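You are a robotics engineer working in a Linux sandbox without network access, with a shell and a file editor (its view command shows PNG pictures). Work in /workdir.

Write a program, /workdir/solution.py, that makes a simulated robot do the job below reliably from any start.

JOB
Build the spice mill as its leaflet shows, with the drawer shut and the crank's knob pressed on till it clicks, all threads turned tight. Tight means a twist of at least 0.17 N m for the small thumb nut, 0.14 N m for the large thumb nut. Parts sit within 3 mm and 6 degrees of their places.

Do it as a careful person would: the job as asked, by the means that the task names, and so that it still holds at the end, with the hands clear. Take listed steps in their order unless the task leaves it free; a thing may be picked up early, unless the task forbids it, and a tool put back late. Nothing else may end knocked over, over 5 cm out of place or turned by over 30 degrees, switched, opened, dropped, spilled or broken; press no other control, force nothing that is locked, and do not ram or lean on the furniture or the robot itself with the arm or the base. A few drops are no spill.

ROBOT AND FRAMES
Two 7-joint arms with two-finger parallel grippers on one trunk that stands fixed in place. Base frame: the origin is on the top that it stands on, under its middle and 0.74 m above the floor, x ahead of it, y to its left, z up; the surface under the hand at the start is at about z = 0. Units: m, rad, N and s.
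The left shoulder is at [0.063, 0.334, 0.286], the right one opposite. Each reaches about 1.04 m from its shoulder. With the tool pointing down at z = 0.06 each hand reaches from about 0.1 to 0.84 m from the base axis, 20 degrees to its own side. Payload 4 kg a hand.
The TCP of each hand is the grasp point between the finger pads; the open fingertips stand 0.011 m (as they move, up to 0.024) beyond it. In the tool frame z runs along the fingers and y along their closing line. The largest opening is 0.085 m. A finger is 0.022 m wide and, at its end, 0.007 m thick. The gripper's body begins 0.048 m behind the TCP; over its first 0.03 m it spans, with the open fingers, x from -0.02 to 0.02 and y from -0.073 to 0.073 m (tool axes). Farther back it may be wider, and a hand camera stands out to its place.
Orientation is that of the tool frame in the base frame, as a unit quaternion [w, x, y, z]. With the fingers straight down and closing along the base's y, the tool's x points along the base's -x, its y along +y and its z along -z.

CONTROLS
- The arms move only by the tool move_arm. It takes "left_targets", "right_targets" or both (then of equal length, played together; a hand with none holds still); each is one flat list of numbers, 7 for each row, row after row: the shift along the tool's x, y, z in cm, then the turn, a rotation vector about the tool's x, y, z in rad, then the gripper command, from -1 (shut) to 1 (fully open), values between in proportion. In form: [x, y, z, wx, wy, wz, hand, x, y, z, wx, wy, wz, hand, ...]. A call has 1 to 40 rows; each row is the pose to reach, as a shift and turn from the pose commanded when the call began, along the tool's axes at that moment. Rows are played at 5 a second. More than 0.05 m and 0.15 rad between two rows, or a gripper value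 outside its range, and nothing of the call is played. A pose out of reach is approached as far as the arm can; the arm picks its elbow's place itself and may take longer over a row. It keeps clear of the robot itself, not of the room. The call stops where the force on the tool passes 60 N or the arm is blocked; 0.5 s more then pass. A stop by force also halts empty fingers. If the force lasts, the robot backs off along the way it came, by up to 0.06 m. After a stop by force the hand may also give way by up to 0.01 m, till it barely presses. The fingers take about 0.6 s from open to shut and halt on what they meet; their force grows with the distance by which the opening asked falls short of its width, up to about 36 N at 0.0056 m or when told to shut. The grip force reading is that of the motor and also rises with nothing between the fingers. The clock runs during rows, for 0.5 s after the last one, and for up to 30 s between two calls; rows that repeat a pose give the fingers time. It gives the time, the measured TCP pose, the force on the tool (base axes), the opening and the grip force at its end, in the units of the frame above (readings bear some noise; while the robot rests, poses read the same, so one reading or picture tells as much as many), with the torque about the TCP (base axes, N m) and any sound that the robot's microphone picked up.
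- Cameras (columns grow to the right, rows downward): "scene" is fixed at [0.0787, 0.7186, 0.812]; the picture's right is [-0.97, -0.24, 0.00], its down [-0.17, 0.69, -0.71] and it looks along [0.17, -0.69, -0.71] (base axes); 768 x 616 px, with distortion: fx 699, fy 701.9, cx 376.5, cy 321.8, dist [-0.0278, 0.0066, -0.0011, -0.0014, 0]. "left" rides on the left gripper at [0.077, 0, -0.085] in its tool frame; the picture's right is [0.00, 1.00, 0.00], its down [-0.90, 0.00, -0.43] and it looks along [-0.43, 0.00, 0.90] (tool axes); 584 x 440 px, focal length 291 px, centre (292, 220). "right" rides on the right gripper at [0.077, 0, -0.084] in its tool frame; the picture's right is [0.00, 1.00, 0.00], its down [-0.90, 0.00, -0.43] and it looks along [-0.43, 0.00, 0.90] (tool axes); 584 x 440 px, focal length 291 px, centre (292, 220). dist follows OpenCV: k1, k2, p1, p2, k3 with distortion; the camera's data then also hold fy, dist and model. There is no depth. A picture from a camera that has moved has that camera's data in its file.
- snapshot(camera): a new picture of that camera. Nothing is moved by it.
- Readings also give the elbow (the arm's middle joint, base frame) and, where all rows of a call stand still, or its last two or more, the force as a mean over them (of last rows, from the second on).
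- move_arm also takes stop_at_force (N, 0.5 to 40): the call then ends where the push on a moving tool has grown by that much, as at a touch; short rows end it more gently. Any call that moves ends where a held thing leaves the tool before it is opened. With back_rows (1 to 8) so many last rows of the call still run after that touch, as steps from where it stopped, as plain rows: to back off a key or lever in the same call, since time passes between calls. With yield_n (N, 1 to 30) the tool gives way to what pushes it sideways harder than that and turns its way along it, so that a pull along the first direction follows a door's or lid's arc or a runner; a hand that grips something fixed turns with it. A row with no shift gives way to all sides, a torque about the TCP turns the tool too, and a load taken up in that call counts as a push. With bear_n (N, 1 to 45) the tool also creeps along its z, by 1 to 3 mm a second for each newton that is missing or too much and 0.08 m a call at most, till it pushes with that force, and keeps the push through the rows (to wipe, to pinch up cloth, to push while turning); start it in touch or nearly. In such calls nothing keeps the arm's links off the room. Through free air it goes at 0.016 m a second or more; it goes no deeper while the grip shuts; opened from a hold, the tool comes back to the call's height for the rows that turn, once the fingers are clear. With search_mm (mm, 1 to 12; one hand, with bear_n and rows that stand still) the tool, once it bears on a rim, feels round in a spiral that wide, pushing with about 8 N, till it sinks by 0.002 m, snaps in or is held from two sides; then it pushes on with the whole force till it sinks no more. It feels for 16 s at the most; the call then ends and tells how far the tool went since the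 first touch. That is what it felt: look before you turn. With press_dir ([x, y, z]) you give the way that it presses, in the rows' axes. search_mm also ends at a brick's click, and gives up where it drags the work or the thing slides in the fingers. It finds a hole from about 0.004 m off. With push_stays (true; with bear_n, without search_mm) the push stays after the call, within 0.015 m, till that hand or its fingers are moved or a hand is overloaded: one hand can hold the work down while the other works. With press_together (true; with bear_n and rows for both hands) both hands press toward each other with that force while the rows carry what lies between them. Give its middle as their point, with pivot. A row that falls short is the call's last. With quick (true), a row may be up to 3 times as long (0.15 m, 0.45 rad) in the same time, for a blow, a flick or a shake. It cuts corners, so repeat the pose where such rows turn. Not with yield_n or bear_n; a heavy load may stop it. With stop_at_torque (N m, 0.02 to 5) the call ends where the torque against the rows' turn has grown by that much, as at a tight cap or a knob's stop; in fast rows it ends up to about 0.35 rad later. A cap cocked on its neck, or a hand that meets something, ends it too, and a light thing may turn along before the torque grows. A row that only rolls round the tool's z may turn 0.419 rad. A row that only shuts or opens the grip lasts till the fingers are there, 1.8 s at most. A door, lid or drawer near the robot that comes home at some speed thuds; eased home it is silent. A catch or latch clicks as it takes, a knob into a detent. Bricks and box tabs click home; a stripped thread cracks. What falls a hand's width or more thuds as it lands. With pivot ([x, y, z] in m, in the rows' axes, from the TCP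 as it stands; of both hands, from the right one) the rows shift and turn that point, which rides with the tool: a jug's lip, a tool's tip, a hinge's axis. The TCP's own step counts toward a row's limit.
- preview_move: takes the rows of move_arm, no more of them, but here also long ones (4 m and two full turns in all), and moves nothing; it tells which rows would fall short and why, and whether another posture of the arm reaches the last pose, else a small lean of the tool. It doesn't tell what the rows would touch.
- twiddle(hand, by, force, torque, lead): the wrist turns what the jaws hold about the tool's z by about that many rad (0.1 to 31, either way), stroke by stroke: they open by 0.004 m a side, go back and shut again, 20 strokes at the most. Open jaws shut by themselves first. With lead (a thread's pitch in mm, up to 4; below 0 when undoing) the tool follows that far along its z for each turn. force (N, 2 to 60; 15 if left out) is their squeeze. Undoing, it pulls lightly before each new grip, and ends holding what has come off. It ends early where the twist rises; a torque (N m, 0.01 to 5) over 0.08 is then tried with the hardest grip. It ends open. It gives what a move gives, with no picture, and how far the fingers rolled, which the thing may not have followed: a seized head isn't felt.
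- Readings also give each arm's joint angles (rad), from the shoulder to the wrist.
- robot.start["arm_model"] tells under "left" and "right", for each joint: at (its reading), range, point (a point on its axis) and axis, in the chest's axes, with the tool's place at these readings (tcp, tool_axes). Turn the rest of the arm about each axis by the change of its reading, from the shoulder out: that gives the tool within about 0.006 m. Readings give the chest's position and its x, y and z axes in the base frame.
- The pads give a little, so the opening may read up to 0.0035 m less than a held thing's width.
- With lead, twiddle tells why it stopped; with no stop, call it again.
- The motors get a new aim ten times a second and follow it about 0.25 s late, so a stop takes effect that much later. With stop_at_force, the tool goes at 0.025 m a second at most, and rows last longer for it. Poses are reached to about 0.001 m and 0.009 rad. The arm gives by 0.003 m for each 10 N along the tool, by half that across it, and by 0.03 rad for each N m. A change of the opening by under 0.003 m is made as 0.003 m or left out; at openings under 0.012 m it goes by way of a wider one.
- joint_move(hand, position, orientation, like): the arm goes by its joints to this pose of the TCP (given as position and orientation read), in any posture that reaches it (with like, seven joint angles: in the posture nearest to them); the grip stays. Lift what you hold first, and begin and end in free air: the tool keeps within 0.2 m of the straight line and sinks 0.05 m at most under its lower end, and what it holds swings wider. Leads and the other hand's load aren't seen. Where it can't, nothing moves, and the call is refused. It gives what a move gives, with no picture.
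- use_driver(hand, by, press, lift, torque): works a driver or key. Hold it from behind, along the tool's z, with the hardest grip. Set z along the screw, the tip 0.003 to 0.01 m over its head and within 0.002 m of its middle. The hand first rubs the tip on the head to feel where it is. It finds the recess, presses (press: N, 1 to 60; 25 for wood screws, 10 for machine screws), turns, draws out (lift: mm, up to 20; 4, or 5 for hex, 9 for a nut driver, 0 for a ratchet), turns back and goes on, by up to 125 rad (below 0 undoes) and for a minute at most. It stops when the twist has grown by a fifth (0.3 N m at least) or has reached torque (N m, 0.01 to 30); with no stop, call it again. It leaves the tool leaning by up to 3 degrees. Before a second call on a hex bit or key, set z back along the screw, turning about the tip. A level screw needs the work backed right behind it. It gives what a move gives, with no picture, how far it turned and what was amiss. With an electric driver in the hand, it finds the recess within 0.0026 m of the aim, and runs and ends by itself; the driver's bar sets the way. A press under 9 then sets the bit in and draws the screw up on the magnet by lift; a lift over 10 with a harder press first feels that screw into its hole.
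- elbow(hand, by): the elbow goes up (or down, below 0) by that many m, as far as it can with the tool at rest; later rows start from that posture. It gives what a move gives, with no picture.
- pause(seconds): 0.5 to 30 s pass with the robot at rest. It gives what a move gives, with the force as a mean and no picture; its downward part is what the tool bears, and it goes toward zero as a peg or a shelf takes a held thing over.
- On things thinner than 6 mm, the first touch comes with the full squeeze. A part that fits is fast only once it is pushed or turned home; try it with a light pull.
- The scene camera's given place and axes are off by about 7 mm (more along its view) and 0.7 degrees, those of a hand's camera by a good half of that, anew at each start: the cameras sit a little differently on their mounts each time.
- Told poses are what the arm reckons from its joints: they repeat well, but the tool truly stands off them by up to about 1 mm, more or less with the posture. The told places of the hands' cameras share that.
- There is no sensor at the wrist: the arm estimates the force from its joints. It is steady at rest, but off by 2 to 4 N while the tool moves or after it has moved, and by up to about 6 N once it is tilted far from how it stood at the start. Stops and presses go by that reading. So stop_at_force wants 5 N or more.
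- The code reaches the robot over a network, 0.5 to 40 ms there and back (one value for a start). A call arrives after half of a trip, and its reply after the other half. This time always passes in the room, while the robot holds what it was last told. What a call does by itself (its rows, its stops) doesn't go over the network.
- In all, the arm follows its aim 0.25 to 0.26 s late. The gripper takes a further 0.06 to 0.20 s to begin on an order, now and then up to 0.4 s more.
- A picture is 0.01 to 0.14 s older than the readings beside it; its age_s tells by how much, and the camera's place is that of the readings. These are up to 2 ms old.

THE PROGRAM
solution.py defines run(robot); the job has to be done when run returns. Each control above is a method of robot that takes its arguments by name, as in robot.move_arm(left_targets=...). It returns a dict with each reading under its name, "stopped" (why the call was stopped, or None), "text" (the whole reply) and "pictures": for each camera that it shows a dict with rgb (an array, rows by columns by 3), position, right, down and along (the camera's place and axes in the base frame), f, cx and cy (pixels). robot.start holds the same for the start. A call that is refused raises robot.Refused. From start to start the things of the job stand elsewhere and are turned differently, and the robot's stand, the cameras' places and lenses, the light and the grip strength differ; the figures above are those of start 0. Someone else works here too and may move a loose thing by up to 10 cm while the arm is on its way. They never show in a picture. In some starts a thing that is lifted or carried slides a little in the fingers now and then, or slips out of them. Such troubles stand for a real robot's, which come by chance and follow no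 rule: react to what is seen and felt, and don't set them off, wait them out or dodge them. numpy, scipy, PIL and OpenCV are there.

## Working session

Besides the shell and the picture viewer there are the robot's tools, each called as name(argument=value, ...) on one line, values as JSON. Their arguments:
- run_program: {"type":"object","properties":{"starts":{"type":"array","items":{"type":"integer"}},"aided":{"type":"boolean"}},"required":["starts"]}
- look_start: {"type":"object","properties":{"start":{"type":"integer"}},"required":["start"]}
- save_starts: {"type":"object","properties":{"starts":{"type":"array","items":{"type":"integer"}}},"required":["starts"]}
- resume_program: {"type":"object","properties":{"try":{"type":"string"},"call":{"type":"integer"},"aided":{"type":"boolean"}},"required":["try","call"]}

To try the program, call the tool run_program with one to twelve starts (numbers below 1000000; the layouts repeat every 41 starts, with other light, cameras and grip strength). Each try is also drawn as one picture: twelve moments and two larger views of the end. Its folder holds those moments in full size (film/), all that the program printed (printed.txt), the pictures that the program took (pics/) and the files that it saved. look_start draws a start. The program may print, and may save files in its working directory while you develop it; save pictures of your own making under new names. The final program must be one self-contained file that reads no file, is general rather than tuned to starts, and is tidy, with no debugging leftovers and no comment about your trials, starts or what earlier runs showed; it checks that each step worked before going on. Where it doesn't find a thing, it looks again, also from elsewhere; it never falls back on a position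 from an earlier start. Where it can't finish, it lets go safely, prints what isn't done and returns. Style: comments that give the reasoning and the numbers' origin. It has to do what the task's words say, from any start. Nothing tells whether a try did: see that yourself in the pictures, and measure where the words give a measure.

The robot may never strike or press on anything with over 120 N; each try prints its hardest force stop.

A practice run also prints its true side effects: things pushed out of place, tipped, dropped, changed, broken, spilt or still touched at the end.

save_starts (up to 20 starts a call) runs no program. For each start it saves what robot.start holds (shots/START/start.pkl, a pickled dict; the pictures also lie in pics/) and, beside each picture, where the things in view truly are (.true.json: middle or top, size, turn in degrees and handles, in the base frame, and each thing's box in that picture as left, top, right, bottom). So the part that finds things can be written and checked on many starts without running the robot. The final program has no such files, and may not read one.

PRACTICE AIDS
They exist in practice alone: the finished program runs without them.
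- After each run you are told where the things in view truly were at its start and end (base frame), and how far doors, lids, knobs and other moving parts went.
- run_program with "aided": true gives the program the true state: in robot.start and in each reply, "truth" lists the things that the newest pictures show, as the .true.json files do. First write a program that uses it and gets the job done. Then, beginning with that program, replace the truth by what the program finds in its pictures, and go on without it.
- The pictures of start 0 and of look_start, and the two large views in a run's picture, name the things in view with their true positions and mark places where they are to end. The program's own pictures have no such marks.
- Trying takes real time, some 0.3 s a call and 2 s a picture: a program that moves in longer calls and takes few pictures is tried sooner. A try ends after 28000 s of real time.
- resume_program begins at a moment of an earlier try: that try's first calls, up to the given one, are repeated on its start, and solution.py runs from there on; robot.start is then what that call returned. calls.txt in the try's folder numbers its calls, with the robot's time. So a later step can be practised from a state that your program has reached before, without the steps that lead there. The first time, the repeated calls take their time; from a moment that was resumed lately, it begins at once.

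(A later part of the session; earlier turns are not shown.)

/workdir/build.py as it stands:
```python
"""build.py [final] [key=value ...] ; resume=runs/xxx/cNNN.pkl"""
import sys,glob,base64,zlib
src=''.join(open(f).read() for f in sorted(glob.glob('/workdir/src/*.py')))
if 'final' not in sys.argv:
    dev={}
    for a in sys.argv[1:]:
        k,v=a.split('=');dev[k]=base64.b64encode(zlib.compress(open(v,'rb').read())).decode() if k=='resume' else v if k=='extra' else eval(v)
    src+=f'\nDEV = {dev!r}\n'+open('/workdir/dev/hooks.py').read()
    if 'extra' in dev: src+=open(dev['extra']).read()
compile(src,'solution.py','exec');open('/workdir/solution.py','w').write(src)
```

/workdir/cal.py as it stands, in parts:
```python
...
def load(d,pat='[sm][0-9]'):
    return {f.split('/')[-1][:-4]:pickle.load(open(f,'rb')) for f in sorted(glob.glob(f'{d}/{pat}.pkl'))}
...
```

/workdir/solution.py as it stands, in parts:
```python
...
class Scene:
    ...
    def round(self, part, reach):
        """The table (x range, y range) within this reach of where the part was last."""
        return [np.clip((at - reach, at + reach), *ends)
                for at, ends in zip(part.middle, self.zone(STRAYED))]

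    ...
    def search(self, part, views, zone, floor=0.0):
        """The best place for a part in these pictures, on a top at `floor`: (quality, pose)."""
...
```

```bash
cd /workdir && export OMP_NUM_THREADS=1 OPENBLAS_NUM_THREADS=1 && cat > tr.py <<'E'
# truth track of a thing: tr.py run name
import glob,pickle,sys
last=None
for f in sorted(glob.glob(f'/workdir/runs/{sys.argv[1]}/p[0-9]*.pkl')):
    t=pickle.load(open(f,'rb'))['truth'] or [];t=t if isinstance(t,list) else t['things']
    c=[(x['centre'],x.get('tilt')) for x in t if x['name']==sys.argv[2]]
    if c and c!=last: print(f[-7:-4],c,end='; ');last=c
print()
E
python tr.py 038_start85 'hopper lid'; grep calibrate runs/038_start85/log.txt | cut -c1-80
for s in 87 90 94; do grep -B7 -A1 -m1 "did not close" runs/038_start$s/log.txt | cut -c1-150; python tr.py 038_start$s 'red fibre washer' | cut -c1-900; done; grep -B9 -A12 "not tight" runs/038_start91/log.txt | sed 's/ q\[[^]]*\]//' | cut -c1-260
```

```text
003 [([0.512, 0.07, 0.011], 0)]; 319 [([0.394, -0.107, 0.226], 0)]; 326 [([0.396, -0.107, 0.153], 0)]; 
calibrate True [393.2, -106.7, 0.0] yaw -0.001 up [0.0, 0.0, 1.0] fix [-4.7, 0.9
  214 t522.9 joint_move {'hand': 'right', 'like': [1.09, 0.42, 0.0, 1.37, -0.0, 1.35, 2.05]} [279.5, 96.7, 290.6] yaw 0.006 lean -0.000 F[2.5, 0.0, 0.
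  215 t525.2 move_arm  [258.1, 95.4, 84.5] yaw -0.006 lean 0.002 n9 err [0.3, -0.8, -1.2] 0.006 F[1.0, -0.4, 2.0] g34.4 q[1.1, 0.6, -0.0, 1.7, 0.0, 0.
  216 PIC
refit washer q 0.89 moved [-0.5, 0.1, 0.0] 0.071 
  217 t526.1 move_arm  [257.7, 96.2, 85.8] yaw -0.006 lean 0.000 n2 err [0.4, -0.0, 0.1] 0.006 F[1.0, -1.2, 1.2] g34.4 q[1.1, 0.6, -0.0, 1.7, 0.0, 0.8
  218 t529.7 move_arm {'stop_at_force': 10} [257.7, 95.8, 26.2] yaw -0.006 lean 0.002 n15 err [0.4, -0.4, 0.5] 0.006 F[0.4, -0.4, 1.9] g34.4 q[1.1, 0.
  219 t530.6 move_arm  [257.7, 95.8, 26.1] yaw 0.004 lean 0.002 n1 err [0.4, -0.4, 0.4] 0.004 F[1.3, -0.5, 2.9] g0.0 q[1.1, 0.8, -0.0, 1.8, 0.0, 0.6, 
MISHAP Mishap: the jaws did not close on the part as they should
  220 t531.7 move_arm  [257.6, 95.8, 26.1] yaw 0.004 lean 0.002 n1 err [0.3, -0.4, 0.4] 0.004 F[1.5, -0.7, 2.8] g34.0 q[1.1, 0.8, -0.0, 1.8, 0.0, 0.6,
003 [([0.201, 0.182, 0.004], 0), ([0.258, 0.096, 0.004], 0)]; 207 [([0.345, -0.135, 0.146], 1), ([0.258, 0.096, 0.004], 0)]; 212 [([0.345, -0.135, 0.115], 0), ([0.258, 0.096, 0.004], 0)]; 224 [([0.345, -0.135, 0.115], 0), ([0.204, 0.023, 0.004], 0)]; 241 [([0.345, -0.135, 0.115], 0), ([0.345, 0.021, 0.146], 0)]; 246 [([0.345, -0.135, 0.115], 0), ([0.345, 0.021, 0.115], 0)]; 277 [([0.345, -0.135, 0.114], 0), ([0.345, 0.021, 0.115], 0)]; 323 [([0.345, -0.135, 0.114], 0), ([0.345, 0.021, 0.114], 0)]; 
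  198 t483.1 joint_move {'hand': 'right', 'like': [1.07, 0.37, 0.0, 1.45, -0.0, 1.32, 2.07]} [280.0, 71.3, 289.6] yaw 0.000 lean -0.002 F[0.4, -0.6, -
  199 t485.9 move_arm  [149.5, 70.4, 86.0] yaw -0.000 lean -0.002 n11 err [-0.4, -0.9, 0.3] 0.002 F[1.6, -0.4, 0.1] g34.0 q[1.3, 0.6, -0.1, 1.9, 0.0, 
  200 PIC
refit washer q 0.90 moved [-0.9, 0.5, 0.0] 0.029 
  201 t486.9 move_arm  [149.1, 72.5, 86.3] yaw 0.000 lean -0.002 n2 err [0.1, 0.7, 0.6] 0.003 F[1.2, -0.3, -0.3] g34.0 q[1.3, 0.6, -0.1, 1.9, 0.0, 0.7
  202 t490.4 move_arm {'stop_at_force': 10} [148.6, 72.1, 25.7] yaw -0.000 lean -0.002 n15 err [-0.4, 0.3, -0.0] 0.002 F[-0.2, -0.7, -0.8] g34.0 q[1.3
  203 t491.5 move_arm  [148.6, 72.2, 25.8] yaw -0.000 lean -0.002 n1 err [-0.4, 0.4, 0.1] 0.002 F[0.1, -0.5, -0.9] g0.0 q[1.3, 0.7, -0.1, 2.0, 0.1, 0.
MISHAP Mishap: the jaws did not close on the part as they should
  204 t492.6 move_arm  [148.5, 72.1, 25.7] yaw -0.000 lean -0.002 n1 err [-0.5, 0.3, -0.0] 0.002 F[-0.1, -0.8, -0.8] g34.0 q[1.3, 0.7, -0.1, 2.0, 0.1,
003 [([0.235, 0.148, 0.004], 0)]; 006 [([0.235, 0.148, 0.004], 0), ([0.149, 0.072, 0.004], 0)]; 009 [([0.235, 0.148, 0.004], 0)]; 021 [([0.235, 0.148, 0.004], 0), ([0.149, 0.072, 0.004], 0)]; 036 [([0.235, 0.148, 0.004], 0)]; 076 [([0.235, 0.148, 0.004], 0), ([0.149, 0.072, 0.004], 0)]; 093 [([0.235, 0.148, 0.004], 0)]; 100 [([0.235, 0.148, 0.004], 0), ([0.149, 0.072, 0.004], 0)]; 116 [([0.235, 0.148, 0.004], 0)]; 139 [([0.235, 0.148, 0.004], 0), ([0.149, 0.072, 0.004], 0)]; 148 [([0.235, 0.148, 0.004], 0)]; 155 [([0.235, 0.148, 0.004], 0), ([0.149, 0.072, 0.004], 0)]; 165 [([0.235, 0.148, 0.004], 0)]; 182 [([0.235, 0.148, 0.004], 0), ([0.149, 0.072, 0.004], 0)]; 189 [([0.396, -0.185, 0.144], 1)]; 196 [([0.395, -0.185, 0.115], 0)]; 200 [([0.395, -0.185, 0.115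], 0), ([0.149, 0.072, 0.004], 0)]; 208 [([0.395, -0.185, 0.115], 0), ([0.209, 0.074, 0.004], 0)]; 227 [([0.395, -0.185, 0.115], 0)
  209 t498.8 joint_move {'hand': 'right', 'like': [1.17, 0.63, 0.0, 1.03, -0.0, 1.49, 1.19]} [280.2, 184.8, 289.4] yaw -0.789 lean -0.002 F[1.0, -0.1,
  210 t502.1 move_arm  [256.1, 343.1, 87.9] yaw -0.780 lean 0.254 n13 err [-1.4, 0.3, 0.2] 0.006 F[-1.5, 2.4, -0.7] g33.6 q[1.1, 1.1, -0.1, 0.8, -0.1,
  211 PIC
refit washer q 0.86 moved [-0.6, 0.9, 0.0] 0.098 
  212 t503.2 move_arm  [256.8, 343.4, 88.2] yaw -0.789 lean 0.253 n2 err [-0.1, -0.3, 0.5] 0.004 F[-1.2, 2.1, -1.1] g33.6 q[1.1, 1.1, -0.1, 0.8, -0.2,
  213 t506.7 move_arm {'stop_at_force': 10} [256.9, 343.4, 27.4] yaw -0.789 lean 0.253 n15 err [0.0, -0.3, -0.3] 0.004 F[0.1, 2.0, -0.1] g33.6 q[1.1, 
  214 t507.8 move_arm  [256.8, 343.6, 28.8] yaw -0.789 lean 0.253 n1 err [-0.1, -0.1, 1.1] 0.004 F[-1.4, 2.6, 0.2] g0.0 q[1.1, 1.1, -0.1, 0.9, -0.1, 1
MISHAP Mishap: the jaws did not close on the part as they should
  215 t509.0 move_arm  [256.8, 343.6, 28.7] yaw -0.788 lean 0.252 n1 err [-0.1, -0.1, 1.0] 0.003 F[-1.5, 2.6, 0.4] g33.9 q[1.1, 1.1, -0.1, 0.9, -0.1, 
003 [([0.085, -0.089, 0.004], 0), ([0.256, 0.345, 0.004], 0)]; 219 [([0.085, -0.089, 0.004], 0), ([0.218, 0.278, 0.004], 0)]; 236 [([0.085, -0.089, 0.004], 0), ([0.345, -0.136, 0.145], 0)]; 241 [([0.085, -0.089, 0.004], 0), ([0.345, -0.136, 0.115], 0)]; 252 [([0.344, 0.02, 0.145], 0), ([0.345, -0.136, 0.115], 0)]; 257 [([0.345, 0.021, 0.115], 0), ([0.345, -0.136, 0.115], 0)]; 290 [([0.345, 0.021, 0.115], 0), ([0.345, -0.136, 0.114], 0)]; 321 [([0.345, 0.021, 0.114], 0), ([0.345, -0.136, 0.114], 0)]; 
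  352 t1223.2 twiddle {'hand': 'right', 'by': 25, 'force': 15, 'torque': 0.14, 'lead': 1.25} [395.3, -106.6, 219.9] yaw 0.871 lean 0.001 F[-1.0, -0.8, -1.7] g48.5   || fingers rolled: 17.977 strokes: 6
  353 t1287.7 twiddle {'hand': 'right', 'by': 25, 'force': 15, 'torque': 0.14, 'lead': 1.25} [394.7, -107.4, 215.1] yaw -0.172 lean 0.011 F[-0.4, -1.2, 1.1] g48.5   || fingers rolled: 13.614 strokes: 5
  354 t1311.3 twiddle {'hand': 'right', 'by': 25, 'force': 15, 'torque': 0.14, 'lead': 1.25} [395.3, -107.5, 214.7] yaw 1.674 lean -0.010 F[1.1, -0.9, -0.2] g48.5  the twist at the wrist rose to the torque asked for || fingers rolled: 1.239 strokes: 3 stopped:
  355 t1322.8 twiddle {'hand': 'right', 'by': 0.6, 'force': 15, 'torque': 0.22, 'lead': 1.25} [395.1, -107.4, 214.6] yaw 1.618 lean -0.010 F[1.1, -0.4, 0.9] g48.5  the twist at the wrist rose to the torque asked for || fingers rolled: 0.035 strokes: 2 stopped:
  356 t1334.4 twiddle {'hand': 'right', 'by': 0.5, 'force': 15, 'torque': 0.14, 'lead': 1.25} [395.1, -107.2, 214.6] yaw 1.613 lean -0.010 F[-0.1, -1.3, 0.5] g48.5  the twist at the wrist rose to the torque asked for || fingers rolled: 0.0 strokes: 2 stopped: 
  357 t1335.3 move_arm  [394.8, -107.1, 234.9] yaw 1.613 lean -0.010 n2 err [-0.3, 0.1, 0.3] 0.003 F[-0.1, 0.7, 0.1] g45.1  
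  358 t1337.7 move_arm  [395.1, -107.8, 261.6] yaw 2.636 lean -0.005 n9 err [0.3, -0.7, -0.1] 0.005 F[0.1, -1.8, -1.1] g45.1  
  359 PIC
along_seat large thumb nut q 0.72 off [0.1, -0.7, 1.9] yaw 0.000 
MISHAP Mishap: the large thumb nut is not tight
  360 t1339.1 move_arm  [395.5, -107.6, 289.8] yaw 2.636 lean -0.005 n4 err [0.4, 0.2, -0.2] 0.007 F[-0.1, 0.3, 0.2] g45.1  
  361 t1349.7 joint_move {'hand': 'right', 'like': [0.58, 0.25, 0.0, 1.62, -0.0, 1.27, 2.56]} [396.4, -107.5, 289.7] yaw -0.002 lean 0.002 F[-0.2, -0.9, 1.7] g45.1  
  362 t1351.2 move_arm  [396.9, -106.3, 261.4] yaw -0.002 lean 0.004 n5 err [0.2, 0.7, -0.3] 0.005 F[-0.5, -0.8, 0.5] g45.1  
  363 t1353.9 move_arm {'stop_at_force': 10} [397.4, -106.1, 224.1] yaw -0.002 lean 0.002 n11 err [0.7, 0.9, 0.3] 0.003 F[-0.9, -0.6, 1.6] g45.1  
  364 t1365.6 twiddle {'hand': 'right', 'by': 25, 'force': 15, 'torque': 0.14, 'lead': 1.25} [397.5, -106.6, 224.1] yaw -0.020 lean 0.002 F[0.0, -1.9, 1.8] g48.8  the twist at the wrist rose to the torque asked for || fingers rolled: 0.017 strokes: 2 stopped: 
  365 t1377.2 twiddle {'hand': 'right', 'by': 0.6, 'force': 15, 'torque': 0.22, 'lead': 1.25} [397.7, -106.6, 224.0] yaw -0.018 lean 0.002 F[0.2, -0.9, 1.8] g48.8  the twist at the wrist rose to the torque asked for || fingers rolled: 0.0 strokes: 2 stopped: t
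  366 t1388.8 twiddle {'hand': 'right', 'by': 0.5, 'force': 15, 'torque': 0.14, 'lead': 1.25} [397.9, -106.6, 224.0] yaw -0.016 lean -0.000 F[-1.5, -0.9, 0.8] g48.8  the twist at the wrist rose to the torque asked for || fingers rolled: 0.0 strokes: 2 stopped:
  367 t1389.7 move_arm  [397.2, -106.8, 244.4] yaw -0.016 lean -0.000 n2 err [-0.7, -0.2, 0.4] 0.000 F[-0.5, -1.3, -1.0] g45.5  
  368 t1392.8 move_arm  [398.1, -107.1, 261.3] yaw -1.523 lean -0.006 n13 err [0.9, -0.3, -0.4] 0.003 F[-0.7, -0.8, -0.2] g45.5  
  369 PIC
along_seat large thumb nut q 0.71 off [-0.7, 0.7, 0.7] yaw -0.000 
==== 16 place knob call 369 t 1393
```

```bash
cd /workdir && grep -B12 -A14 "HUNT crank" runs/038_start93/log.txt | sed 's/ q\[[^]]*\]//' | cut -c1-170; python tr.py 038_start93 crank; grep -A12 -m1 "HUNT small" runs/038_start93/log.txt | grep -E "HUNT|search"| cut -c1-120; python tr.py 038_start93 'mill drawer' | cut -c1-300
```

```text
take_aim shift [0, 0, 0] slid [-0.3, -0.0, 0.6] turn [-0.001, 0.003, -0.005] 
  425 t1281.1 move_arm {'stop_at_force': 7} [346.3, -55.8, 208.7] yaw -1.565 lean 0.001 n22 err [0.8, 0.5, 18.4] 0.002 F[0.8, 1.1, 1.1] g27.9  TOUCH stopped in row 14 
  426 t1287.0 move_arm {'bear_n': 9, 'press_dir': [-0.0, -0.0, 1.0], 'search_mm': 2} [344.6, -56.4, 193.0] yaw -1.565 lean 0.006 n8 err [-1.7, -0.6, -15.7] 0.011 F[-0.5, 
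  427 t1288.4 move_arm {'stop_at_force': 7} [344.8, -56.2, 193.0] yaw -1.565 lean 0.001 n4 err [-0.1, 0.1, 2.7] 0.004 F[-0.5, -1.4, 5.9] g27.9  
  428 t1289.3 move_arm  [344.8, -56.2, 193.0] yaw -1.565 lean 0.001 n2 err [-0.0, -0.0, 0.0] 0.001 F[-0.6, -1.3, 5.9] g27.9  
let_go [-0.6, 0.1, 168.2] yaw -1.572 up [-0.004, -0.001, 1.0]
  429 t1290.6 move_arm  [344.7, -56.3, 192.9] yaw -1.565 lean 0.001 n1 err [-0.1, -0.1, -0.1] 0.003 F[-0.3, -0.6, 1.2] g39.3  
  430 t1291.5 move_arm  [345.1, -56.3, 210.7] yaw -1.565 lean 0.003 n2 err [0.3, -0.1, -2.3] 0.002 F[0.1, 1.2, 0.8] g39.3  
  431 t1292.4 move_arm  [345.2, -56.4, 242.6] yaw -1.565 lean 0.001 n2 err [0.4, -0.2, -0.4] 0.003 F[-0.1, 2.0, 1.3] g39.3  
  432 PIC
along_seat crank q 0.52 off [-0.3, -0.6, 2.5] yaw 0.005 
  433 t1294.0 move_arm  [345.1, -55.8, 290.0] yaw -1.565 lean 0.000 n5 err [-0.1, 0.6, 0.0] 0.003 F[0.5, -1.4, -0.2] g39.3  
HUNT crank [344.7, -56.2, 168.2] yaw -1.570 up [-0.004, -0.001, 1.0]
  434 t1295.4 move_arm  [345.1, -55.8, 289.8] yaw -1.565 lean 0.000 n1 err [-0.1, 0.6, -0.2] 0.003 F[0.5, -1.5, -0.1] g85.2  
  435 t1296.7 joint_move {'hand': 'right', 'like': [0.83, 0.29, 0.0, 1.54, -0.0, 1.31, 0.74]} [343.8, -16.6, 300.3] yaw -1.565 lean 0.000 F[0.0, 0.1, 0.2] g85.2  
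  436 PIC
  437 t1297.4 move_arm  [343.8, -16.6, 300.2] yaw -1.565 lean 0.000 n1 err [0.0, 0.0, -0.1] 0.000 F[0.0, 0.0, 0.1] g85.2  
  438 t1301.9 joint_move {'hand': 'right', 'like': [0.57, 0.31, 0.0, 1.51, -0.0, 1.32, -0.56]} [424.4, -95.5, 299.9] yaw -3.136 lean 0.000 F[0.3, -1.5, 0.7] g85.2  
  439 PIC
search crank floor 0.000 q 0.37 [392.8, 55.9, 14.1] yaw 1.565 up [0.006, 1.0, 0.0] (15.0s)
search crank floor 0.066 q 0.22 [317.1, 49.4, 66.0] yaw -1.650 up [0.0, 0.0, 1.0] 
search crank floor 0.111 q 0.28 [300.8, -70.6, 110.8] yaw -1.493 up [0.0, 0.0, 1.0] 
search crank floor 0.152 q 0.15 [350.5, -134.9, 162.0] yaw 1.757 up [0.0, 0.0, 1.0] 
along_seat crank q 0.58 off [-0.6, -0.1, -1.0] yaw 0.028 
==== 14 place collar call 439 t 1302
  440 t1324.3 move_arm  [424.7, -96.0, 290.2] yaw -3.136 lean 0.002 n4 err [0.3, -0.5, 0.2] 0.003 F[0.8, -2.2, -0.2] g85.2  
MOVE collar seat cost 0.70 hold 26.0 from [327.1, -270.3, 27.5] yaw -2.356 lean -0.250 to [347.0, -54.4, 210.5] yaw -2.330 lean -0.250
003 [([0.428, -0.323, 0.014], 0)]; 424 [([0.345, -0.098, 0.226], 4)]; 432 [([0.345, -0.098, 0.179], 4)]; 501 [([0.344, -0.098, 0.18], 2)]; 544 [([0.345, -0.098, 0.18], 2)]; 
HUNT small thumb nut [199.1, 58.7, 0.0] yaw -0.018 up [0.0, 0.0, 1.0]
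search small thumb nut floor 0.000 q 0.00 None 
search small thumb nut floor 0.000 q 0.00 None 
003 [([0.21, 0.177, 0.019], 0)]; 038 [([0.163, 0.043, 0.031], 6)]; 130 [([0.288, 0.225, 0.019], 0)]; 141 [([0.243, -0.054, 0.074], 3)]; 150 [([0.298, -0.056, 0.031], 0)]; 159 [([0.335, -0.057, 0.031], 0)]; 
```

```bash
cd /workdir && cat src/30_vision.py
```

```text
# ---------------------------------------------------------------- pictures

class Camera:
    """How the hand camera truly sits: its told place, corrected by `fix` (shift, turn)."""

    TOLD = Pose(vec(78.0, 1.8, -84.6) * MM, rot_y(-0.4445) @ rot_z(PI / 2))

    def __init__(self):
        self.fix = np.zeros(6)
        self.slack = 15     # px by which the fingers may show off their place; less once calibrated
        self.table = None   # the bare table's tint in this light; colours are judged against it


def tint(rgb):
    """Log ratios red to green and green to blue, which shade hardly changes, and log brightness."""
    level = np.log(rgb + 6)
    return np.dstack([level[..., 0] - level[..., 1], level[..., 1] - level[..., 2], level.mean(2)])


# Hue (degrees), its tolerance and the least saturation of each finish, in the plane of the two
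# ratios with the table at zero. Measured on the parts; steel and black have no hue.
HUES = {'red': (12, 12, 0.6), 'walnut': (36, 16, 0.15), 'copper': (42, 13, 0.3),
        'wood': (57, 10, 0.25), 'brass': (78, 17, 0.45), 'green': (140, 40, 0.08)}


def disc(radius):
    return cv2.getStructuringElement(cv2.MORPH_ELLIPSE, (2 * radius + 1,) * 2)


def look_up(image, pixels):
    """Interpolated values of an image at an array of (column, row); zero outside it."""
    shape = pixels.shape[:-1] + image.shape[2:]
    if not pixels.size:
        return np.zeros(shape, image.dtype)
    grid = np.ascontiguousarray(pixels, 'f4').reshape(-1, pixels.shape[-2], 2)
    return cv2.remap(image, grid, None, cv2.INTER_LINEAR).reshape(shape)


class Outline:
    """Sample points on a shape's visible edges: in its frame, in the picture, and their normals."""

    def __init__(self, points, pixels, normals, finishes, share=1.0):
        self.points, self.pixels, self.normals = points, pixels, normals
        self.finishes, self.share = finishes, share

    def only(self, keep):
        return Outline(self.points[keep], self.pixels[keep], self.normals[keep],
                       self.finishes[keep], keep.mean() if keep.size else 0.0)


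class View:
    """One picture of the hand camera."""

    def __init__(self, picture, camera, gap):
        self.camera, self.gap = camera, gap
        self.f, self.centre = picture['f'], vec(picture['cx'], picture['cy']) - 0.5
        u, _, v = np.linalg.svd(np.array([picture[k] for k in ('right', 'down', 'along')]).T)
        self.told = Pose(picture['position'], u @ v)
        self.tool = self.told * Camera.TOLD.inverse()
        self.smooth = cv2.GaussianBlur(picture['rgb'].astype('f4'), (0, 0), 0.7)
        self.refresh()

    def refresh(self):
        """Take over the camera's present correction, and mask what the fingers cover."""
        self.eye = self.told * Pose().nudged(self.camera.fix)
        self.open = np.ones(self.smooth.shape[:2], np.uint8)
        self.open[:2] = self.open[-2:] = self.open[:, :2] = self.open[:, -2:] = 0
        fingers = [self.tool(piece) for piece in gripper(self.gap).pieces]
        self.open = self.without(fingers, self.camera.slack)

    def without(self, bodies, slack):
        """The open part of the picture, less these convex bodies and `slack` px round them."""
        covered = np.zeros_like(self.open)
        for points in bodies:
            seen = (points - self.eye.p) @ self.eye.R
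            front, back = seen[seen[:, 2] > 0.01, None], seen[seen[:, 2] <= 0.01]
            if len(front):      # what lies behind the camera is cut off
                cuts = front + (back - front) * (0.01 - front[..., 2:]) / (back - front)[..., 2:]
                seen = np.vstack([front[:, 0], cuts.reshape(-1, 3)])
                hull = cv2.convexHull(self.pixels(seen).round().astype('i4'))
                cv2.fillConvexPoly(covered, hull, 1)
        return self.open * (1 - cv2.dilate(covered, disc(slack)))

    def pixels(self, seen):
        return seen[..., :2] / np.maximum(seen[..., 2:], 0.01) * self.f + self.centre

    def project(self, points):
        return self.pixels((points - self.eye.p) @ self.eye.R)

    def faces(self, point, radius):
        """Whether any of a ball can be in the picture."""
        seen = (point - self.eye.p) @ self.eye.R
        return (np.abs(seen[:2]) < seen[2] * self.centre / self.f + 1.4 * radius).all()

    def edges(self, shape, pose, eye=None, most=500):
        """The edges that `shape` would show at `pose` if nothing else were in the way."""
        seen = (eye or self.eye).inverse() * pose
        loops = [solid.points[cv2.convexHull(self.pixels(seen(solid.points)).astype('f4'),
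                                             returnPoints=False)[:, 0]]
                 for solid in shape.solids] + shape.rims
        finishes = [solid.finish for solid in shape.solids] + [''] * len(shape.rims)
        finishes = np.repeat(finishes, [len(loop) for loop in loops])
        starts, ends = np.vstack(loops), np.vstack([np.roll(loop, -1, 0) for loop in loops])
        along = self.pixels(seen(ends)) - self.pixels(seen(starts))
        lengths = norm(along) + 1e-9
        total = np.cumsum(lengths)
        marks = np.arange(0, total[-1], max(2.0, total[-1] / most))
        i = np.searchsorted(total, marks)
        points = ends[i] + (starts[i] - ends[i]) * ((total[i] - marks) / lengths[i])[:, None]
        own = np.ones(len(i), bool)
        for solid in shape.solids:
            own &= ~solid.hides(seen.inverse().p, points, -0.25 * MM)
        outward = along[i][:, ::-1] * (1, -1) / lengths[i, None]
        return Outline(points, self.pixels(seen(points)), outward, finishes[i]).only(own)

    def outline(self, shape, pose, screens=(), eye=None, outer=False):
        """Those edges, less what the fingers or the things in `screens` hide.

        With `outer`, only the silhouette of the whole: it is the one edge that a wide search
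        can't mix up with its neighbours.
        """
        eye = eye or self.eye
        edges = self.edges(shape, pose, eye)
        keep = (look_up(self.open, edges.pixels) > 0) | (shape is PAD_SIDES)
        if outer:
            beside = np.c_[(edges.pixels + 2 * edges.normals - self.centre) / self.f, keep * 0 + 1]
            into = pose.inverse() * eye
            for solid in shape.solids:
                keep &= ~solid.hides(into.p, into(beside), 0)
        for other in screens:
            if in_line(eye.p, pose(shape.middle), shape.radius, other):
                into = other.pose.inverse()
                points = (into * pose)(edges.points)
                for solid in other.shape.solids:
                    keep[keep] = ~solid.hides(into(eye.p), points[keep], 0.8 * MM)
        return edges.only(keep)

    @cached_property
    def grain(self):
        """Edge directions as a doubled-angle field: length 1 on a clear edge, 0 on a plain face."""
        level = np.log(self.smooth + 30)
        dx, dy = (cv2.Sobel(level, -1, *order) / 8 for order in ((1, 0), (0, 1)))
        power = (dx * dx + dy * dy).sum(2)
        faint = max(6 * np.median(power), 0.03 ** 2)
        field = np.dstack([(dx * dx - dy * dy).sum(2), 2 * (dx * dy).sum(2)])
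        return field / (power + faint)[..., None].astype('f4')

    @cached_property
    def soft_grain(self):
        return cv2.GaussianBlur(self.grain, (0, 0), 1.5)

    @cached_property
    def colours(self):
        """For each finish, where the picture could show it; and where it shows bare table."""
        a, b, level = np.moveaxis(tint(self.smooth) - self.camera.table, -1, 0)
        hue, saturation = np.degrees(np.arctan2(b, a)), np.hypot(a, b)
        maps = {name: (np.abs(hue - middle) < tolerance) & (saturation > least)
                for name, (middle, tolerance, least) in HUES.items()}
        maps['steel'] = saturation < 0.2
        maps['black'] = (saturation < 0.2) & (level < -0.2)
        maps['paper'] = (saturation < 0.3) & (level > 0)
        # Bare table is grey and smooth over a large area; a steel face is grey and smooth too, but
        # its edge cuts it off from the rest.
        plain = (saturation < 0.2) & (level > -1.1) & (norm(self.soft_grain) < 0.3)
        plain = cv2.morphologyEx(plain.astype('u1'), cv2.MORPH_OPEN, disc(2))
        _, labels, sizes, _ = cv2.connectedComponentsWithStats(plain, connectivity=4)
        maps['table'] = (plain > 0) & (sizes[labels, cv2.CC_STAT_AREA] > 2500)
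        return {name: where.astype('f4') for name, where in maps.items()}

    def agreement(self, outline, pixels, mask, grain):
        """How well an outline, drawn at `pixels` (any number of times), fits edges and colours.

        Gives the fit, from 0 to 1, and the share of the outline that lies in `mask`.
        """
        nx, ny = outline.normals.T
        shown = look_up(mask, pixels).astype('f4')
        cosine, sine = np.moveaxis(look_up(grain, pixels), -1, 0)
        aligned = (shown * cosine) @ (nx * nx - ny * ny) + (shown * sine) @ (2 * nx * ny)
        inside = pixels - (2.5 * outline.normals).astype('f4')
        coloured = sum((shown * look_up(self.colours[name], inside)) @ (outline.finishes == name)
                       for name in set(outline.finishes) - {''})
        edge = aligned / (shown.sum(-1) + 1)
        colour = (coloured + 1) / (shown @ (outline.finishes != '') + 2)
        return np.maximum(edge, 0) * np.minimum(0.3 + colour, 1), shown.mean(-1)

    def shading(self, pose, rings, angles):
        """Log brightness on rings (radius, height) round a part's axis, from the camera's side."""
        x, y, _ = pose.inverse()(self.eye.p)
        points = np.array([[radius * heading(np.arctan2(y, x) + angle) + height * UP
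                            for angle in angles] for radius, height in rings])
        colours = look_up(self.smooth, self.project(pose(points)))
        return np.log(colours[..., :2].mean(-1) + 10)       # on brass, blue is mostly grain

    def edge_offsets(self, outline, reach):
        """Along each normal, how far off the best edge within `reach` px is, and how strong."""
        steps = spread(reach + 1, 0.5)
        across = outline.pixels[:, None] + outline.normals[:, None] * steps[:, None]
        profile = look_up(self.smooth, across)
        slope, steps = norm(profile[:, 2:] - profile[:, :-2]), steps[2:-2]
        before, here, after = slope[:, :-2], slope[:, 1:-1], slope[:, 2:]
        merit = here * (here >= before) * (here >= after) * np.exp(-0.5 * (steps / reach) ** 2)
        best = np.arange(len(merit)), merit.argmax(1)
        a, b, c = before[best], here[best], after[best]
        between = np.clip(0.25 * (a - c) / np.minimum(a - 2 * b + c, -1e-6), -0.5, 0.5)
        return steps[best[1]] + between, merit[best]


def in_line(eye, middle, radius, other):
    """Whether `other` can overlap a ball, as seen from the eye."""
    a, b = middle - eye, other.middle - eye
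    return norm(a / norm(a) - b / norm(b)) < 1.1 * (radius / norm(a) + other.shape.radius / norm(b))


class Thing:
    """A shape somewhere in the base frame."""

    def __init__(self, shape, pose):
        self.shape, self.pose = shape, pose

    @property
    def middle(self):
        return self.pose(self.shape.middle)

    @property
    def bodies(self):
        return [self.pose(solid.points) for solid in self.shape.solids]


def adjust(sights, doubt, reaches):
    """Move models onto the edges in pictures (Gauss-Newton, with outliers weighted down).

    A sight is (view, shape, screens, used, place); place(x) gives the camera's pose and the
    shape's, and depends on the numbers x[used]. `doubt` is how far each number may be from zero.
    `reaches` are the search widths, in px, of the rounds.
    """
    x = np.zeros(len(doubt))
    for reach in reaches:
        stiffness, pull = np.diag(1 / doubt ** 2), -x / doubt ** 2
        for view, shape, screens, used, place in sights:
            eye, pose = place(x)
            outline = view.outline(shape, pose, screens, eye, outer=reach > 3 or shape is MILL)
            if len(outline.points) < 8:
                continue
            offsets, strength = view.edge_offsets(outline, reach)
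            slopes = []
            for k in used:
                eye, pose = place(x + 1e-5 * (np.arange(len(x)) == k))
                moved = view.pixels((eye.inverse() * pose)(outline.points)) - outline.pixels
                slopes.append((moved * outline.normals).sum(1) / 1e-5)
            # A slope of 12 grey levels a pixel counts as a full edge, good to 0.7 px.
            weight = (np.minimum(strength / 12, 1) / 0.7) ** 2
            weight = weight / (1 + (offsets / (0.3 * reach)) ** 2)
            slopes = np.array(slopes)
            stiffness[np.ix_(used, used)] += (slopes * weight) @ slopes.T
            pull[used] += (slopes * weight) @ offsets
        x = x + np.linalg.solve(stiffness, pull)
    return x


def freedoms(shifts=(), turns=()):
    """Ways in which a fit may move a thing; the length of each is how far it is expected to."""
    return np.array([np.r_[way, 0, 0, 0] for way in shifts]
                    + [np.r_[0, 0, 0, way] for way in turns])


ON_TABLE = freedoms([(5 * MM, 0, 0), (0, 5 * MM, 0)], [(0, 0, 0.15)])


def fit(shape, pose, views, screens, free=ON_TABLE, reaches=(4, 3, 2, 1.5)):
    """The pose near `pose` at which the shape lies best on the edges in these pictures."""
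    middle = pose(shape.middle)

    def placer(view):
        return lambda x: (view.eye, pose.nudged(x @ free, middle))

    sights = [(view, shape, screens, range(len(free)), placer(view))
              for view in views if view.faces(middle, shape.radius)]
    return pose.nudged(adjust(sights, np.ones(len(free)), reaches) @ free, middle)


def match(shape, pose, views, screens):
    """How well the pictures show the shape at `pose` (0 to 1), and how often it is in view."""
    total, shown = 0.0, 0.0
    for view in views:
        if view.faces(pose(shape.middle), shape.radius):
            outline = view.outline(shape, pose, screens)
            if len(outline.points) >= 8:
                quality, _ = view.agreement(outline, outline.pixels, view.open, view.grain)
                total, shown = total + quality * outline.share, shown + outline.share
    return total / (shown + 0.05), shown


def upended(kind, pose, view):
    """Whether a close picture shows a part the other way up, where its outline doesn't tell."""
    eye = pose.inverse()(view.eye.p)
    if kind in (SMALL_NUT, LARGE_NUT) and pose.R[2, 2] > 0.9:
        # The boss's wall draws a dark line, 4 mm inside the rim and some 0.15 deep; the sheen on
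        # the plain top stays under 0.04.
        radii = kind.holds[0].width / 2 + np.arange(-7, -1, 0.5) * MM
        top = view.shading(pose, [(radius, kind.height) for radius in radii], spread(1.5, 0.15))
        return ((top[4:] + top[:-4]) / 2 - top[2:-2]).max(0).mean() > 0.06
    if kind is LOWER_BURR and norm(eye[:2]) > 0.4 * abs(eye[2]):
        # Its 28 teeth are on the rim's upper half. Their shadows may stripe the other half too.
        angles = spread(0.9, 0.02)
        rim = view.shading(pose, [(22.5 * MM, z * MM) for z in (2, 3.5, 5, 9, 10.5, 12)], angles)
        ripple = np.hanning(len(angles)) * np.exp(28j * angles)
        stripes = np.abs((rim - rim.mean(1, keepdims=True)) @ ripple)
        return stripes[:3].sum() > 2 * stripes[3:].sum()
    return False


def scan(shape, pose, shifts, views, masks):
    """A quick, soft `match` of the shape at many small shifts from `pose`."""
    total, shown = np.zeros(len(shifts)), np.zeros(len(shifts))
    for view, mask in zip(views, masks):
        if view.faces(pose(shape.middle), shape.radius + norm(shifts).max()):
            edges = view.edges(shape, pose, most=100)
            seen = ((view.eye.inverse() * pose)(edges.points).T.astype('f4')[:, None]
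                    + (shifts @ view.eye.R).T.astype('f4')[:, :, None])
            pixels = np.dstack([seen[k] / np.maximum(seen[2], 0.01) * view.f + float(view.centre[k])
                                for k in (0, 1)])
            quality, share = view.agreement(edges, pixels, mask, view.soft_grain)
            total, shown = total + quality * share, shown + share
    return total / (shown + 0.4)


def level_shifts(reach, step):
    return np.array([(x, y, 0) for x in spread(reach, step) for y in spread(reach, step)])


SPOT = 20 * MM      # each of the `spots` stands for the places this far round it


def spots(finish, height, size, zone, views, masks, most):
    """Places in `zone` (x range, y range) that show a patch of this finish, at this height."""
    step = 4 * MM
    cells = lattice(zone, step, height)
    total, shown = np.zeros(cells.shape[:2]), np.zeros(cells.shape[:2])
    for view, mask in zip(views, masks):
        pixels = view.project(cells)
        if finish not in HUES:      # the blurred, shaded seam round any known thing is grey too
            mask = cv2.erode(mask, disc(5))
        total += look_up(view.colours[finish] * (1 - view.colours['table']) * mask, pixels)
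        shown += look_up(mask, pixels)
    # What stands out from its surroundings counts: a wide area of the same colour is no part.
    near, far = (cv2.GaussianBlur(total / (shown + 0.2), (0, 0), width / step)
                 for width in (0.6 * size, size + 12 * MM))
    evidence, found = near - far, []
    while len(found) < most and evidence.max() > 0.05:
        found.append(cells[np.unravel_index(evidence.argmax(), evidence.shape)])
        evidence[np.abs(cells - found[-1]).max(-1) < SPOT] = 0
    return [spot * (1, 1, 0) for spot in found]


def worth(found):
    return found[0]


def best_fits(shape, starts, shifts, views, masks, screens, most=5, reaches=(5, 3, 2, 1.5),
              allowed=lambda pose: True):
    """Scan round each group of poses, fit the best few closely: (quality, pose), best first."""
    leads = []
    for group in starts:
        scores = np.array([scan(shape, pose, shifts, views, masks) for pose in group])
        for _ in range(min(2, len(group))):     # a part may pass for itself turned end for end
            i, j = np.unravel_index(scores.argmax(), scores.shape)
            leads.append((scores[i, j], group[i].shifted(shifts[j])))
            scores[[group[i].angle_to(pose) < 1.2 for pose in group]] = -1
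    fits = []
    for score, pose in sorted(leads, key=worth, reverse=True)[:6 * most]:
        known = any(norm(pose.p - old.p) < 5 * MM and pose.angle_to(old) < 0.3 for _, old in fits)
        if len(fits) < most and score > 0.04 and not known:
            pose = fit(shape, pose, views, screens, reaches=reaches)
            if allowed(pose):
                quality, shown = match(shape, pose, views, screens)
                fits.append((quality * min(1, shown / 0.6), pose))
    return sorted(fits, key=worth, reverse=True)
```

```bash
cd /workdir && export OMP_NUM_THREADS=1 OPENBLAS_NUM_THREADS=1 && cat > t80.py <<'E'
# do the nuts keep their turn from tightening to the end?
import glob,pickle,sys,re
for d in sorted(sum([glob.glob(f'runs/{r}_start*') for r in sys.argv[1:]],[])):
    L=open(d+'/log.txt').read();out=[]
    for name,nxt in (('small thumb nut','12 place lid'),('large thumb nut','16 place knob')):
        m=re.search(nxt+r' call (\d+)',L)
        if not m: continue
        ys={}
        for f in sorted(glob.glob(d+'/p[0-9]*.pkl')):
            if int(f[-7:-4])>=int(m[1]):
                t=pickle.load(open(f,'rb'))['truth'] or [];t=t if isinstance(t,list) else t['things']
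                for x in t:
                    if x['name']==name and x['centre'][2]>.1: ys.setdefault(round(x['centre'][1]+.003,1),[]).append(x['yaw'])
        out+=[(name[:5],len(v),sorted(set(v))) for v in ys.values()]
    print(d[5:],out)
E
python t80.py 038; python build.py final && python lint.py | tail -1; grep -n -i -E "open\(|pickle|truth|trial|start [0-9]|\bruns?\b|debug|print\(" solution.py | cut -c1-140; wc -l solution.py
```

```text
038_start85 [('small', 14, [-145.0]), ('small', 25, [174.0]), ('large', 10, [-2.0])]
038_start86 [('small', 23, [65.0]), ('small', 15, [-32.0]), ('large', 10, [134.0])]
038_start87 [('small', 28, [-88.0]), ('small', 28, [-39.0]), ('large', 10, [-99.0])]
038_start88 [('small', 23, [22.0]), ('small', 23, [124.0]), ('large', 10, [131.0])]
038_start89 [('small', 21, [-38.0]), ('small', 21, [31.0]), ('large', 8, [105.0])]
038_start90 [('small', 23, [-69.0]), ('small', 23, [107.0]), ('large', 10, [-151.0])]
038_start91 [('small', 24, [-90.0]), ('small', 24, [115.0]), ('large', 10, [166.0])]
038_start92 [('small', 23, [169.0]), ('small', 13, [105.0]), ('large', 8, [56.0])]
038_start93 [('small', 25, [-17.0]), ('small', 25, [52.0]), ('large', 8, [-179.0])]
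038_start94 [('small', 25, [82.0]), ('small', 25, [148.0]), ('large', 10, [42.0])]
038_start95 [('small', 25, [-84.0]), ('small', 25, [172.0]), ('large', 10, [72.0])]
038_start96 [('small', 23, [51.0]), ('small', 23, [136.0]), ('large', 10, [-72.0])]
long [] lines 2423 triple blank 0
297:# The hopper can swing about the jaws' closing line, so that line has to run along its bridge. Its
319:# The drawer's x runs from its knob to its back, so that in the mill it has the mill's yaw. It is
352:# The edge of the kitchen counter's top, which runs along the table's right side.
2416:def run(robot):
2421:        print('Stopped:', trouble)
2422:        print('Not done:', ', '.join(seat.kind.name for seat in SEATS if seat not in job.finished))
2423 solution.py
```

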